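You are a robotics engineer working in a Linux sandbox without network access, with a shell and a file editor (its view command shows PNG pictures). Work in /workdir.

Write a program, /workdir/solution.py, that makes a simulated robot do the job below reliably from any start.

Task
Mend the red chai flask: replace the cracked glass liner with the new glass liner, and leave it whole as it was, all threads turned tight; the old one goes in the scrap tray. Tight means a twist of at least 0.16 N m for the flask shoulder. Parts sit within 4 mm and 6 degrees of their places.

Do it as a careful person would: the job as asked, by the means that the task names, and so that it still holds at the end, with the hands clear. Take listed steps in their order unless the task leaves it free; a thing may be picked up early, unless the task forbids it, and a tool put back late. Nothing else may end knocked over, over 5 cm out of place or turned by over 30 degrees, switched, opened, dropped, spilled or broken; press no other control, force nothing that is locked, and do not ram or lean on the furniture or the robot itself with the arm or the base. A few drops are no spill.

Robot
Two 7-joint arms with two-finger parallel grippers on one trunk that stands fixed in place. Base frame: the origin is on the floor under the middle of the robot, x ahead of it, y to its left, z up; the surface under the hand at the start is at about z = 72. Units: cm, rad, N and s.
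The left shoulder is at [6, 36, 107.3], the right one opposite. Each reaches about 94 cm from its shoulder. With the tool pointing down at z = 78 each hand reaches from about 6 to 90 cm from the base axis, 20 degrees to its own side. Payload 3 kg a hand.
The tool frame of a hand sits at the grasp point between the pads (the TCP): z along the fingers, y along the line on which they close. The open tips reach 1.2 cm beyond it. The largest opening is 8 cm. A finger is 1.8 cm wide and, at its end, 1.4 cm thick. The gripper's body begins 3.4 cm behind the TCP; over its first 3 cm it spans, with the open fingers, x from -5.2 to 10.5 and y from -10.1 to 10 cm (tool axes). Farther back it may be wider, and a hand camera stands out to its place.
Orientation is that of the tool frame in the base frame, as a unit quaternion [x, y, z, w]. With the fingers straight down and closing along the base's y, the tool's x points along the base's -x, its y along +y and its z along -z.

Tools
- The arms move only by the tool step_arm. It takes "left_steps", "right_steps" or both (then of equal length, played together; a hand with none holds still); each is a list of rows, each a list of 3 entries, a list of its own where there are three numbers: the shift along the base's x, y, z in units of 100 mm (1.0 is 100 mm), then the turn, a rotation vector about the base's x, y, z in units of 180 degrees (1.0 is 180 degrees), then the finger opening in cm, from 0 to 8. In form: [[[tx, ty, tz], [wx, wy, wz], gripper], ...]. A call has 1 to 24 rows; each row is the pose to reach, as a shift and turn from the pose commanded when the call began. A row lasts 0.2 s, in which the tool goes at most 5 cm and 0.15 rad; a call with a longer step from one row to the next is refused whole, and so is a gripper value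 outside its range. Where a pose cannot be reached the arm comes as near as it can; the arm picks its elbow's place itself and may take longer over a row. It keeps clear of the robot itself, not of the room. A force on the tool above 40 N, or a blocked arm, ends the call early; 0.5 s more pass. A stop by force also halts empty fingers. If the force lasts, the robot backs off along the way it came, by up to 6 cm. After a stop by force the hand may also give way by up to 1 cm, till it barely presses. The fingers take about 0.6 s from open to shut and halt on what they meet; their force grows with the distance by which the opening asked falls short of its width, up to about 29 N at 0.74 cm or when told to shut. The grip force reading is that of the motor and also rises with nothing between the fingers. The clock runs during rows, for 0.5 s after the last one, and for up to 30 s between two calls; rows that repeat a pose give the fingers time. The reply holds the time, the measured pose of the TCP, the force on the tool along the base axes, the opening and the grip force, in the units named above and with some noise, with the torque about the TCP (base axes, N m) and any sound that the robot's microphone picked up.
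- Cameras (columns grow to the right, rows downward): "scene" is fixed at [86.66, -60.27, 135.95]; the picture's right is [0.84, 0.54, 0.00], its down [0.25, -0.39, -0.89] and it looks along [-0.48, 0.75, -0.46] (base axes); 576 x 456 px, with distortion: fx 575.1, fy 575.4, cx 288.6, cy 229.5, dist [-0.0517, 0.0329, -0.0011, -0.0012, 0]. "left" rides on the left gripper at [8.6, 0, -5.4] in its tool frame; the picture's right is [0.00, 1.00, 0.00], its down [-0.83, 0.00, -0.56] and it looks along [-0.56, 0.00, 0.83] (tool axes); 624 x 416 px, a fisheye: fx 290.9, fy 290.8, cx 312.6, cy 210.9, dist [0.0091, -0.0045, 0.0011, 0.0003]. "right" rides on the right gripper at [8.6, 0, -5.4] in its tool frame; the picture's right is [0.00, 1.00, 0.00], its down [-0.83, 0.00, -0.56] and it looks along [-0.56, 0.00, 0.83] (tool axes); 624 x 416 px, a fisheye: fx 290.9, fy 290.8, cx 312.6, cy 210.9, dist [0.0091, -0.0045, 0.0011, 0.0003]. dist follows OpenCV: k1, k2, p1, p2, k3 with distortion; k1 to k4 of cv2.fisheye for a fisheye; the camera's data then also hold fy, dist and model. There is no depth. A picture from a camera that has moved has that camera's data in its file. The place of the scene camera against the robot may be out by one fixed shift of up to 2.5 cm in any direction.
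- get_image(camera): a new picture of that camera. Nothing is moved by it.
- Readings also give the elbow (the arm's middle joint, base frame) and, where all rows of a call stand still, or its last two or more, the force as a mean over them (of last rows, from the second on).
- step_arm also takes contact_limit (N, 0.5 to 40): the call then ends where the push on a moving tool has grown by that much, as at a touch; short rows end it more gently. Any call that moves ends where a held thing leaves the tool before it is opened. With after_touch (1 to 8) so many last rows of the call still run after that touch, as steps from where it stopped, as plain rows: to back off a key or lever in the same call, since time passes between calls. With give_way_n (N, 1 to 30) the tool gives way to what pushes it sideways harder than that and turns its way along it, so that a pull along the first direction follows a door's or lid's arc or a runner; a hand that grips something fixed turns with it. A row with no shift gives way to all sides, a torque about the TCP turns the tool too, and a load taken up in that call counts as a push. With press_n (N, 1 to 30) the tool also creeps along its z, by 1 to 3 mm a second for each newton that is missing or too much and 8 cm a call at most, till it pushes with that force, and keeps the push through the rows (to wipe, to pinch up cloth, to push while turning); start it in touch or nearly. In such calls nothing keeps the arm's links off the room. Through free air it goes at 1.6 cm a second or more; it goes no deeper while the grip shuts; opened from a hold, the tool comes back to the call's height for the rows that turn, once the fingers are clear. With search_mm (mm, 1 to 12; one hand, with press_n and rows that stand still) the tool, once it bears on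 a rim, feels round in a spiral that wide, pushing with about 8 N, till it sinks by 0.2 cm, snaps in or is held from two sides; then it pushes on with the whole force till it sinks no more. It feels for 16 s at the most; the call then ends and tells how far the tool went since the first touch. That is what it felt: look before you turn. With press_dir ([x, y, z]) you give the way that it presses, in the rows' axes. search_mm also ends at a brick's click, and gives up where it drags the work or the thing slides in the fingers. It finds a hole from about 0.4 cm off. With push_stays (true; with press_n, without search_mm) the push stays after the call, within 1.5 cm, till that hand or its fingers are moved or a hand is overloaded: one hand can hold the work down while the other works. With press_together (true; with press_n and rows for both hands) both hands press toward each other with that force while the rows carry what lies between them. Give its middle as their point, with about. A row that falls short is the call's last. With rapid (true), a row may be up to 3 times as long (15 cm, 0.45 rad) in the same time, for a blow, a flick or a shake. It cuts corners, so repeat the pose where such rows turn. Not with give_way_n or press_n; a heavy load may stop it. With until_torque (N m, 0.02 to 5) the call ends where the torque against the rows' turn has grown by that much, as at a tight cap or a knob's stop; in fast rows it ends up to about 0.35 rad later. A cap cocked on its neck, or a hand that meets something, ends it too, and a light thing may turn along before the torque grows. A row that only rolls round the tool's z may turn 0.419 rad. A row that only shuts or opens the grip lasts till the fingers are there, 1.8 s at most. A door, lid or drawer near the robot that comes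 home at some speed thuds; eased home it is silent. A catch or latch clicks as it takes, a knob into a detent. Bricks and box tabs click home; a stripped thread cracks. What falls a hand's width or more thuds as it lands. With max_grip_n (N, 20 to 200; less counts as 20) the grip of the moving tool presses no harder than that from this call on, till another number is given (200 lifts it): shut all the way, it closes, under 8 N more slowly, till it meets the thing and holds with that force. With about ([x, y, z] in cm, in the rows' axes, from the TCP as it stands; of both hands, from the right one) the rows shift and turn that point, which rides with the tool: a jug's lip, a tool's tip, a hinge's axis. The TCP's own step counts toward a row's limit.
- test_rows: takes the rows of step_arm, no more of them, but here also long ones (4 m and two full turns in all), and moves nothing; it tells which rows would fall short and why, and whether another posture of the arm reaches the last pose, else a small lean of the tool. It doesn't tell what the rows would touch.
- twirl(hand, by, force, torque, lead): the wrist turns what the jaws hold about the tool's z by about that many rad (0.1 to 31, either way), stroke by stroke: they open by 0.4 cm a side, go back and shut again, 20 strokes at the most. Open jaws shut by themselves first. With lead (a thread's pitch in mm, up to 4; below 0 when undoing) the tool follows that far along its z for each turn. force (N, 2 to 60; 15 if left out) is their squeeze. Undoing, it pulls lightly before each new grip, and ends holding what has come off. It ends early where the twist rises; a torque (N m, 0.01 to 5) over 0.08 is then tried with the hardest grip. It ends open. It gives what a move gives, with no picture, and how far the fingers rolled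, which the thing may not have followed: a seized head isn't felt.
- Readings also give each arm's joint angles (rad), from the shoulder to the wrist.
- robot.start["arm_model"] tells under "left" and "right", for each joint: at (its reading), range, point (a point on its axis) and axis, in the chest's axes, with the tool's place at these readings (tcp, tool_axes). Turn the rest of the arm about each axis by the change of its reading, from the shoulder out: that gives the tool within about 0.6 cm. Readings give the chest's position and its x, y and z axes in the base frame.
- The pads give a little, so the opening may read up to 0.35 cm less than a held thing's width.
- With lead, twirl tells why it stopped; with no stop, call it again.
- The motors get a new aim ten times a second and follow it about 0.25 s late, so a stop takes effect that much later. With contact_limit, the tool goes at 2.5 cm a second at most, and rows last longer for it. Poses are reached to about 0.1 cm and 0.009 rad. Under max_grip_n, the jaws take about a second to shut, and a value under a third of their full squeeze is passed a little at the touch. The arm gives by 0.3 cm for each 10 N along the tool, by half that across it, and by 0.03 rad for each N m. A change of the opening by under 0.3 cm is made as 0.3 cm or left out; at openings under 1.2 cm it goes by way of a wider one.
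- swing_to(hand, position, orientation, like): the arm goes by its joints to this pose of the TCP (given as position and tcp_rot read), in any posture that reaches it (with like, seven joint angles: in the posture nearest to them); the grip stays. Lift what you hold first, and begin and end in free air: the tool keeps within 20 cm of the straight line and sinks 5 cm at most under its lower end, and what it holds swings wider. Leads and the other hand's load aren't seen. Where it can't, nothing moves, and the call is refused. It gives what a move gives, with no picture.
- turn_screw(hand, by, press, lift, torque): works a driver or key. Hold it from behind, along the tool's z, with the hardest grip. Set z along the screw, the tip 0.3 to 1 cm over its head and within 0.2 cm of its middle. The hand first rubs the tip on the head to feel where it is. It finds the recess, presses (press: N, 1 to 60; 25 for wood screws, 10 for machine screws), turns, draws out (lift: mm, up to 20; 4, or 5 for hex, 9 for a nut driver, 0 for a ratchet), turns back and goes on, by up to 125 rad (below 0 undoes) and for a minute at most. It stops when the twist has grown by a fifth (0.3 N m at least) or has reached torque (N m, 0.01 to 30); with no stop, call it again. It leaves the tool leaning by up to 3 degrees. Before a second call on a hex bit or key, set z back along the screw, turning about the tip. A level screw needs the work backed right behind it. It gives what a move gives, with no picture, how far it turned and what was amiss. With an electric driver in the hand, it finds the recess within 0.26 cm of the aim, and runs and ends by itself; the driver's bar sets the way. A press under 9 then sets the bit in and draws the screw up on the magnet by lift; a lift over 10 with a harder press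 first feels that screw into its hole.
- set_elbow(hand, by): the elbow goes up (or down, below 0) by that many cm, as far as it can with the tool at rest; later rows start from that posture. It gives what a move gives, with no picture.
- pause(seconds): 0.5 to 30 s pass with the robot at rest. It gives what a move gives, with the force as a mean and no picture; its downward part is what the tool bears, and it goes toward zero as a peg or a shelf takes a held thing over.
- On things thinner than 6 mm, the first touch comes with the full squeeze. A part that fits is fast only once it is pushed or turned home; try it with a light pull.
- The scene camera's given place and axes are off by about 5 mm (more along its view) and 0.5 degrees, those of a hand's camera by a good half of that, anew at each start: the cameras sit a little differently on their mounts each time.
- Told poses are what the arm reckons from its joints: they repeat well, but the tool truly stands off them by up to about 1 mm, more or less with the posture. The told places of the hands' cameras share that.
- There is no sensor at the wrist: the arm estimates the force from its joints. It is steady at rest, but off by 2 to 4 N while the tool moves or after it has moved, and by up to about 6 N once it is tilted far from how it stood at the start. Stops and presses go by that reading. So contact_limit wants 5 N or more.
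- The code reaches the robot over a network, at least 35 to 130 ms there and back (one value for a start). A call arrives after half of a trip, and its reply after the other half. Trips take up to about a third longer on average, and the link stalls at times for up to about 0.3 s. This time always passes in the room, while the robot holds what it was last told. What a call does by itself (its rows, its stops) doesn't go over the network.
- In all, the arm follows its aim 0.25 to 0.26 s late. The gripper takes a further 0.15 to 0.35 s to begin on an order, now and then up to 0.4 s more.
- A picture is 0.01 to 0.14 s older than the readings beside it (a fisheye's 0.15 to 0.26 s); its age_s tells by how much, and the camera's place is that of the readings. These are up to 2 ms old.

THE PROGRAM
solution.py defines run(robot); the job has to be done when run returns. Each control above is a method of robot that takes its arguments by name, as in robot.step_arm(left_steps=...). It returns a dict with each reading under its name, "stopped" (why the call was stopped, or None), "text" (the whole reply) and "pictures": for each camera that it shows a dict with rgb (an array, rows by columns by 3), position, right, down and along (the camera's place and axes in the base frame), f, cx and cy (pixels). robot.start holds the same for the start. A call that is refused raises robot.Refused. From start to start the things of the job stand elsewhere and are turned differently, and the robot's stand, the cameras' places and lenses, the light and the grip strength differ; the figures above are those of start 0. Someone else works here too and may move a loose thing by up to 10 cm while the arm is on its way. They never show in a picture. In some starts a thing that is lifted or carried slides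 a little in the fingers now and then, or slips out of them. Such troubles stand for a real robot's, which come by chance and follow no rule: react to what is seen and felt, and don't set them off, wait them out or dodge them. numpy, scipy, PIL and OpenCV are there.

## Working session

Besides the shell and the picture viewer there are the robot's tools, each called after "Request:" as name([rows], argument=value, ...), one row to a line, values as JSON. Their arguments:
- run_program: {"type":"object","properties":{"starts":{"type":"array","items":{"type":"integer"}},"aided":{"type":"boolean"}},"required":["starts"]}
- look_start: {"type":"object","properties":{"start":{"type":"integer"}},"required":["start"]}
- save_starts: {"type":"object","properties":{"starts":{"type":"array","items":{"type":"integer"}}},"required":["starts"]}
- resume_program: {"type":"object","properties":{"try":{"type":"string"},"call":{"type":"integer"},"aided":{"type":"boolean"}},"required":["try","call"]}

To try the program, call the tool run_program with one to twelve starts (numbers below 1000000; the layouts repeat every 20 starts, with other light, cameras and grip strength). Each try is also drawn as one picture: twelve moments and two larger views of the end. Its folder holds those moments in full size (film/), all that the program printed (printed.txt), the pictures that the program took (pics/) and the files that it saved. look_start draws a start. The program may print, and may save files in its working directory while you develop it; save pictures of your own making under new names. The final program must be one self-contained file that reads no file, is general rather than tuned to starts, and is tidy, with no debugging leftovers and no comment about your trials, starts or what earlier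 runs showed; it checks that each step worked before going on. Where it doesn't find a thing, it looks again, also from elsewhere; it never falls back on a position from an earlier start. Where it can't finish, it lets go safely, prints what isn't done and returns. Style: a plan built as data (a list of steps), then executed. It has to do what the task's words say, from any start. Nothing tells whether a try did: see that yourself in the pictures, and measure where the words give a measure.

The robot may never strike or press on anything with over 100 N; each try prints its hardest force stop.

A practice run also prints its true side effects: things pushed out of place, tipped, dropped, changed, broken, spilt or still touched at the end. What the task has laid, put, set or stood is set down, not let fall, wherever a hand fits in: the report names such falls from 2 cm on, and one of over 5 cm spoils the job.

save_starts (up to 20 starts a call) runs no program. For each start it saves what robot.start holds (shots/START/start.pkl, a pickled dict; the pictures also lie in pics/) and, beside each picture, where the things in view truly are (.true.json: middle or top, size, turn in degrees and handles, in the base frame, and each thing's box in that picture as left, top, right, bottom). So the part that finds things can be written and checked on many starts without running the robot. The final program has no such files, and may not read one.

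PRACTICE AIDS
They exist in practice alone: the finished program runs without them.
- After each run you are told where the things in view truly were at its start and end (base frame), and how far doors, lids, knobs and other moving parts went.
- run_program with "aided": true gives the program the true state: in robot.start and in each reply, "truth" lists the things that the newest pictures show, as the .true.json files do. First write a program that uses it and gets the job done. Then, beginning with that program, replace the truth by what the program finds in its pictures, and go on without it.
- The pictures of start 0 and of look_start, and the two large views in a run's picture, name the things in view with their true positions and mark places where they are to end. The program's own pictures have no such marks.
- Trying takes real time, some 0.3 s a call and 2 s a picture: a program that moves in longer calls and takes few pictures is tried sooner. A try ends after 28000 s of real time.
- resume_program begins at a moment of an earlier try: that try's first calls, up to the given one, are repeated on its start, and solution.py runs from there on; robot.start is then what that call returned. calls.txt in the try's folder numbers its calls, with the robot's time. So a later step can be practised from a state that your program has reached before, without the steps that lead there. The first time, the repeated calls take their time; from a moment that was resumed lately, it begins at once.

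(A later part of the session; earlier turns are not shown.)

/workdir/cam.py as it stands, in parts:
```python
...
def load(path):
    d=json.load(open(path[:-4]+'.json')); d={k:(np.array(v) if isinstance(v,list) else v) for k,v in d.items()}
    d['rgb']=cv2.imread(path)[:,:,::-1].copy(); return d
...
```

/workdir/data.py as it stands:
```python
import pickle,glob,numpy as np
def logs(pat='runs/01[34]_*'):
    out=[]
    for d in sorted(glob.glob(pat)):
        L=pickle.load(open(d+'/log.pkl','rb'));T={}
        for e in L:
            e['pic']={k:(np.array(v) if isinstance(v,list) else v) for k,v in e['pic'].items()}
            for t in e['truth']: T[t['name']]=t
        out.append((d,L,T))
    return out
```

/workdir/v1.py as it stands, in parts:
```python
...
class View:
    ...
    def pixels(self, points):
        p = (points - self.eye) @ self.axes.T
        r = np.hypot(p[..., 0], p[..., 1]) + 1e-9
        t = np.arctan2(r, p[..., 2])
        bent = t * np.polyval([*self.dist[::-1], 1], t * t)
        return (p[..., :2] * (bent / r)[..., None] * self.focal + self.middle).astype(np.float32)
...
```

View /workdir/tmp/a.png

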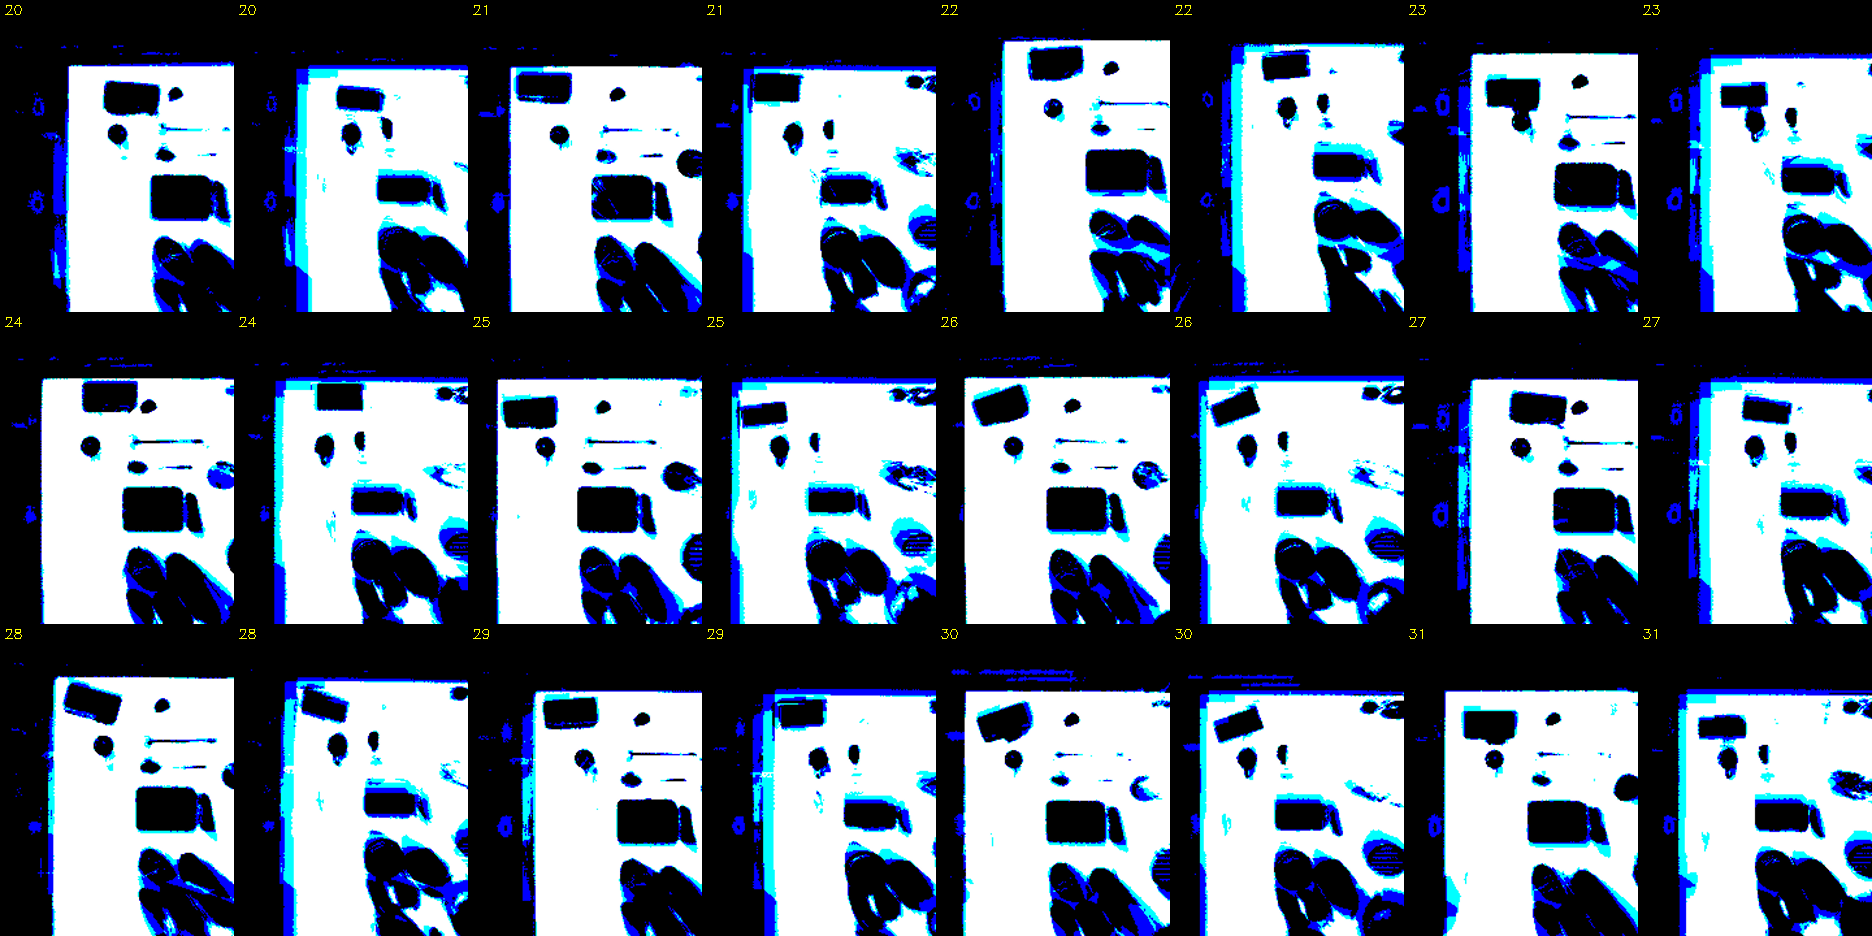

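View /workdir/tmp/b.png

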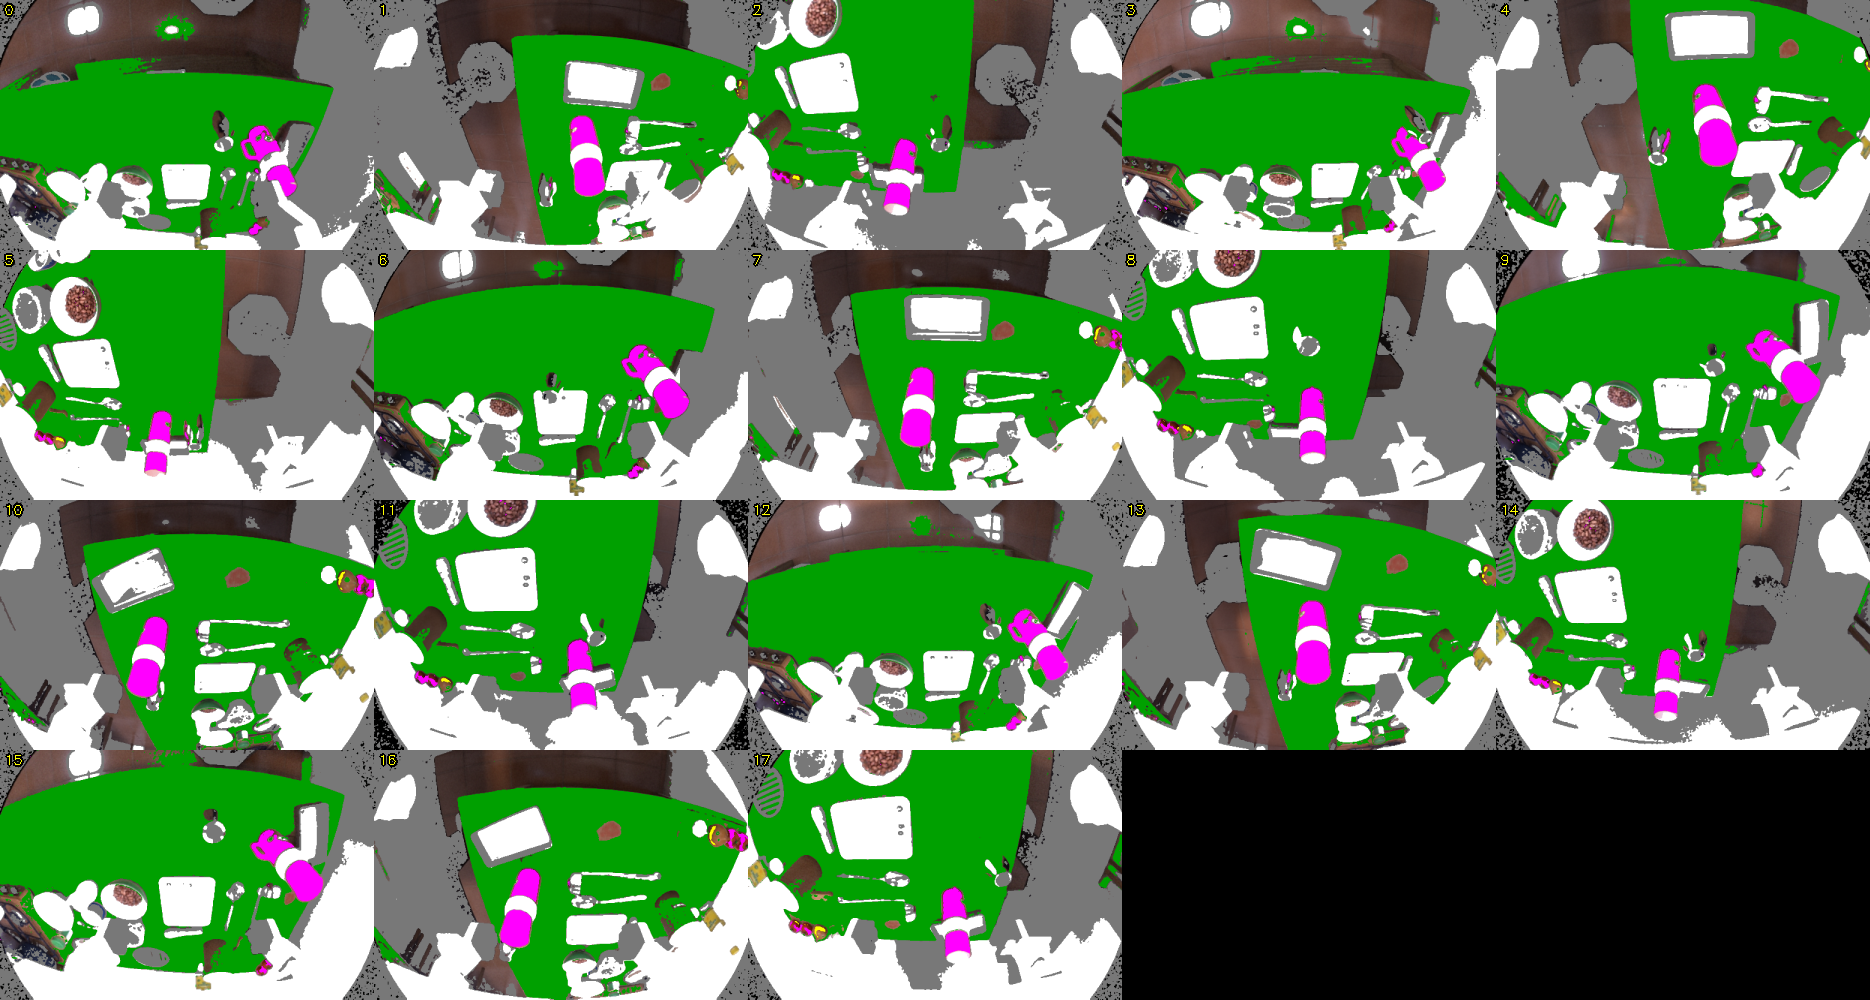

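```bash
cd /workdir && cat >> v1.py <<'EOF'

ANGLES=np.linspace(0,2*np.pi,60,endpoint=False)
def rim_support(view, rims, poses):
    """poses (K,5): top centre and lean"""
    axis = np.column_stack([poses[:, 3:], np.ones(len(poses))])
    axis /= np.linalg.norm(axis, axis=1, keepdims=True)
    toward = view.eye - poses[:, :3]
    toward -= axis * (toward * axis).sum(1, keepdims=True)
    toward /= np.linalg.norm(toward, axis=1, keepdims=True)
    across = np.cross(axis, toward)
    r, depth, a = np.concatenate([[(r, d, a) for a in np.radians(np.arange(lo, hi, 6.0))] for r, d, lo, hi in rims]).T[..., None]
    out = np.cos(a) * toward[:, None] + np.sin(a) * across[:, None]
    points = poses[:, None, :3] - depth * axis[:, None] + r * out
    uv = view.pixels(points)
    du, dv = np.moveaxis(view.pixels(points + 0.05 * np.cross(axis[:, None], out)) - uv, -1, 0)
    edges = cv2.remap(view.edges, uv[..., 0], uv[..., 1], cv2.INTER_LINEAR)
    return ((edges[..., 0] * (dv * dv - du * du) - edges[..., 1] * 2 * du * dv) / (du * du + dv * dv + 1e-12)).mean(1)

def climb(score, start, spread, rounds=10, count=240):
    rng = np.random.default_rng(0)
    mean, root = np.array(start, float), np.diag(spread)
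    for _ in range(rounds):
        trial = mean + rng.standard_normal((count, len(root))) @ root
        trial[0] = mean
        elite = trial[np.argsort(-score(trial))[:count // 12]]
        mean = elite[:8].mean(0)
        root = (elite - mean) / np.sqrt(len(elite)) * 1.1
    return mean, score(mean[None])[0]
EOF
cat > t4.py <<'EOF'
from data import *;from v1 import *;from tools import *
import time
D=logs()
def heat(items,rs,ds):
    out=[]
    for lo,hi in((-60,60),(60,120),(120,240)):
        M=np.zeros((len(ds),len(rs)))
        for v,p in items:
            for j,r in enumerate(rs):
                P=np.tile(np.r_[p[:3],0,0],(len(ds),1));P[:,2]-=ds
                M[:,j]+=rim_support(v,[(r,0,lo,hi)]+([(r,0,-hi,-lo)] if lo==60 else []),P)/len(items)
        out.append(M)
    return out
CUP=[(2.75,0,0,360),(3.0,0.3,-120,120),(3.1,5.9,-50,50)]
if __name__=='__main__':
  items=[]
  for d,L,T in D:
    c=np.array(T['red flask cup']['centre']);c[2]=94.7
    s=''
    for e in (L[4],L[5],L[7],L[8]):
        v=View(e['pic']);t=time.time()
        p,q=climb(lambda P:rim_support(v,CUP,P),[*c,0,0],[.3,.3,.3,0,0])
        s+=str(np.round((p[:3]-c)@v.axes.T,2))+' %.2f '%q
        items.append((v,p))
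    print(s,round(time.time()-t,2))
  rs=np.arange(2.4,3.9,0.025);ds=np.arange(-0.5,7,0.05)
  H=heat(items[::3],rs,ds)
  im=cv2.resize(np.clip(np.dstack(H)*200,0,255).astype(np.uint8),None,fx=10,fy=6,interpolation=0)
  cv2.imwrite('tmp/a.png',im)
EOF
python3 t4.py
```

```text
[ 0.28  0.08 -0.37] 0.79 [ 0.17 -0.16 -0.27] 0.77 [-0.17  0.7  -0.9 ] 0.84 [ 0.08  0.43 -0.86] 0.70  0.05
[ 0.38  0.4  -0.23] 0.73 [ 0.22  0.3  -0.03] 0.76 [ 0.02  0.   -0.93] 0.87 [ 0.14 -0.06 -0.79] 0.72  0.05
[ 0.25  0.18 -0.67] 0.70 [ 0.25 -0.06 -0.42] 0.72 [-0.21  0.29 -0.3 ] 0.88 [-0.14  0.17  0.  ] 0.78  0.06
[ 0.06  0.37 -0.85] 0.79 [-0.19  0.16 -0.82] 0.73 [-0.25  0.16 -0.72] 0.82 [-0.19  0.16 -0.66] 0.68  0.05
[ 0.16 -0.06 -0.1 ] 0.72 [ 0.25 -0.05  0.13] 0.77 [ 0.37 -0.02 -0.72] 0.86 [ 0.23  0.02 -0.57] 0.82  0.06
[-0.31 -0.04  0.42] 0.76 [-0.24 -0.16  0.43] 0.75 [-0.16  0.13 -0.75] 0.87 [-0.17  0.03 -0.72] 0.77  0.05
[ 0.   -0.02 -1.05] 0.72 [-0.04 -0.04 -1.07] 0.69 [-0.07  0.32 -0.64] 0.84 [-0.06  0.25 -0.4 ] 0.66  0.05
[-0.13  0.33 -0.6 ] 0.71 [-0.26  0.17 -0.36] 0.69 [ 0.03 -0.16 -0.82] 0.90 [ 0.05 -0.12 -0.65] 0.71  0.06
[ 0.23 -0.03 -0.88] 0.70 [ 0.27 -0.09 -0.74] 0.72 [ 0.04 -0.15 -0.6 ] 0.83 [ 0.08 -0.37 -0.5 ] 0.73  0.06
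[-0.19 -0.02 -0.32] 0.75 [-0.19 -0.19 -0.26] 0.82 [-0.1  -0.15 -0.31] 0.83 [ 0.06  0.05 -0.17] 0.73  0.05
[-0.34  0.25 -0.4 ] 0.79 [-0.42  0.09 -0.38] 0.73 [-0.05 -0.07 -0.16] 0.83 [-0.01  0.03  0.1 ] 0.68  0.06
[-0.29  0.37 -1.03] 0.75 [-0.32  0.34 -0.81] 0.69 [-0.15 -0.02 -0.39] 0.78 [-0.28 -0.03 -0.25] 0.65  0.06
[-0.06 -0.01 -0.75] 0.80 [-0.09  0.02 -0.51] 0.76 [-0.15  0.17 -1.13] 0.70 [-0.21 -0.   -1.12] 0.72  0.05
```

```bash
cd /workdir && cat > t5.py <<'EOF'
from t4 import *
from scipy.optimize import minimize
def tune(items,make,x0,iters=3,spread=(.3,.3,.3,0,0)):
    x=np.array(x0,float)
    for it in range(iters):
        P=[climb(lambda P:rim_support(v,make(x),P),[*c,0,0],spread)[0] for v,c in items]
        f=lambda x:-np.mean([rim_support(v,make(x),p[None])[0] for (v,c),p in zip(items,P)])
        r=minimize(f,x,method='Nelder-Mead',options=dict(initial_simplex=np.vstack([x,x+0.04*np.eye(len(x))]),xatol=3e-3,fatol=1e-4));x=r.x
        E=np.array([(p[:3]-c)@v.axes.T for (v,c),p in zip(items,P)])
        print(np.round(x,3),round(r.fun,3),'mean',np.round(E.mean(0),2),'pairdiff',np.round((E[0::2]-E[1::2]).mean(0),2),np.round((E[0::2]-E[1::2]).std(0),2))
    return x,P
if __name__=='__main__':
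  items=[];li=[]
  for d,L,T in D:
    c=np.array(T['red flask cup']['centre']);c[2]=94.7
    items+=[(View(e['pic']),c) for e in (L[4],L[5],L[7],L[8])]
    c=np.array(T['new glass liner']['centre']);c[2]=89.2
    li+=[(View(e['pic']),c) for e in (L[9],L[10])]
  x,P=tune(items,lambda x:[(2.84,0,0,360),(x[0],x[1],-120,120),(x[2],x[3],-50,50)],[3.1,0.3,3.15,5.9],4)
  H=heat([(v,p) for (v,c),p in zip(items,P)][::3],np.arange(2.4,3.9,0.025),np.arange(-0.5,7,0.05))
  a=cv2.resize(np.clip(np.dstack(H)*200,0,255).astype(np.uint8),None,fx=10,fy=5,interpolation=0)
  x,P=tune(li,lambda x:[(x[0],x[1],0,360),(1.9,x[2],0,360)],[1.4,0,0.1],4)
  H=heat([(v,p) for (v,c),p in zip(li,P)],np.arange(1.0,2.5,0.025),np.arange(-0.5,7,0.05))
  b=cv2.resize(np.clip(np.dstack(H)*200,0,255).astype(np.uint8),None,fx=10,fy=5,interpolation=0)
  cv2.imwrite('tmp/a.png',np.hstack([a,b]))
EOF
python3 t5.py
```

```text
[3.117 0.354 3.111 6.012] -0.848 mean [-0.04  0.05 -0.04] pairdiff [ 0.01  0.09 -0.13] [0.11 0.12 0.09]
[3.121 0.369 3.116 6.029] -0.855 mean [-0.04  0.06 -0.02] pairdiff [ 0.01  0.08 -0.13] [0.11 0.11 0.09]
[3.124 0.375 3.118 6.04 ] -0.858 mean [-0.04  0.06 -0.01] pairdiff [ 0.01  0.08 -0.13] [0.11 0.11 0.09]
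[3.127 0.376 3.121 6.057] -0.859 mean [-0.04  0.06  0.  ] pairdiff [ 0.01  0.08 -0.13] [0.11 0.11 0.09]
[1.375 0.003 0.094] -0.597 mean [-0.01  0.02  0.46] pairdiff [ 0.05  0.03 -0.02] [0.09 0.11 0.18]
[1.36  0.02  0.057] -0.635 mean [-0.01  0.04  0.3 ] pairdiff [ 0.05  0.02 -0.01] [0.09 0.1  0.09]
[1.35  0.025 0.046] -0.654 mean [-0.01  0.05  0.17] pairdiff [ 0.05  0.02 -0.01] [0.09 0.1  0.06]
[1.345 0.028 0.046] -0.659 mean [-0.01  0.05  0.11] pairdiff [ 0.05  0.02 -0.02] [0.09 0.1  0.07]
```

View /workdir/tmp/a.png

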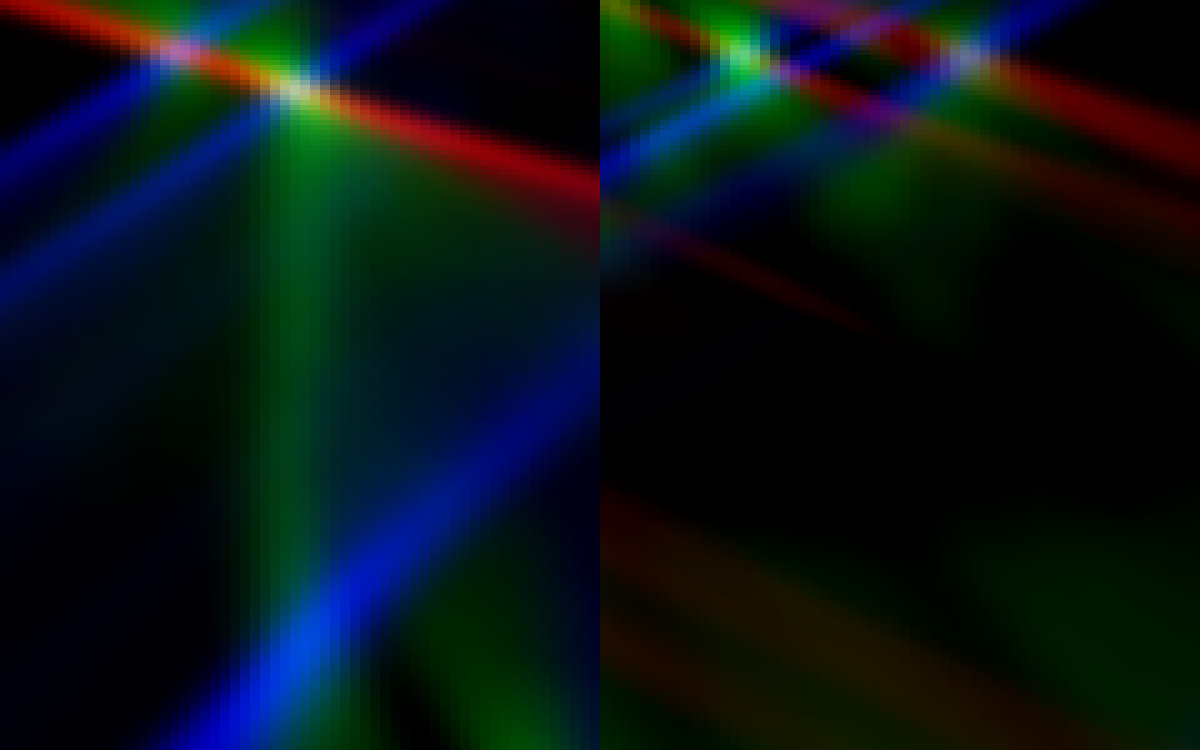

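```bash
cd /workdir && cat > t6.py <<'EOF'
from t5 import *
from cam import load
CUP=[(2.84,0,0,360),(3.12,0.38,-120,120),(3.12,6.0,-50,50)]
def V(n,shift=(0,0,0)):
    return View(load(glob.glob(f'runs/0[01][09]_start15/pics/{n:03d}_left.png')[0]),shift)
v=V(36);c=np.array([67.05,31.0,77.9])
p,q=climb(lambda P:rim_support(v,CUP,P),[*c,0,0],[.3,.3,.3,0,0]);sh=-(p[:3]-c)@v.axes.T;print(sh,q)
ims=[]
for ns,c,r0,d0 in (((40,42,44),[54.55,13,92.0],0.8,-2.3),((65,68,144),[54.45,13.05,90.2],1.0,-1),((114,112,116),[54.5,13,86],2.6,-1),((82,99,84),[54.45,13.05,89.8],1.0,-1)):
    H=heat([(V(n,sh),np.array(c)) for n in ns],np.arange(r0,r0+3.1 if r0<1 else r0+1.5,0.025),np.arange(d0,d0+10,0.05))
    im=cv2.resize(np.clip(np.dstack(H)*200,0,255).astype(np.uint8),None,fx=6,fy=5,interpolation=0)
    for d in range(int(np.ceil(d0)),int(d0+10)): cv2.putText(im,'-%d'%d,(0,int((d-d0)*100+7)),0,0.4,(255,255,255))
    for r in np.arange(1,4.5,0.5): cv2.putText(im,'|%.1f'%r,(int((r-r0)*240+1),12),0,0.4,(255,255,255))
    ims.append(im)
cv2.imwrite('tmp/a.png',np.hstack(ims))
EOF
python3 t6.py
```

```text
[ 0.08507413 -0.29270442  0.19834661] 0.8714292
```

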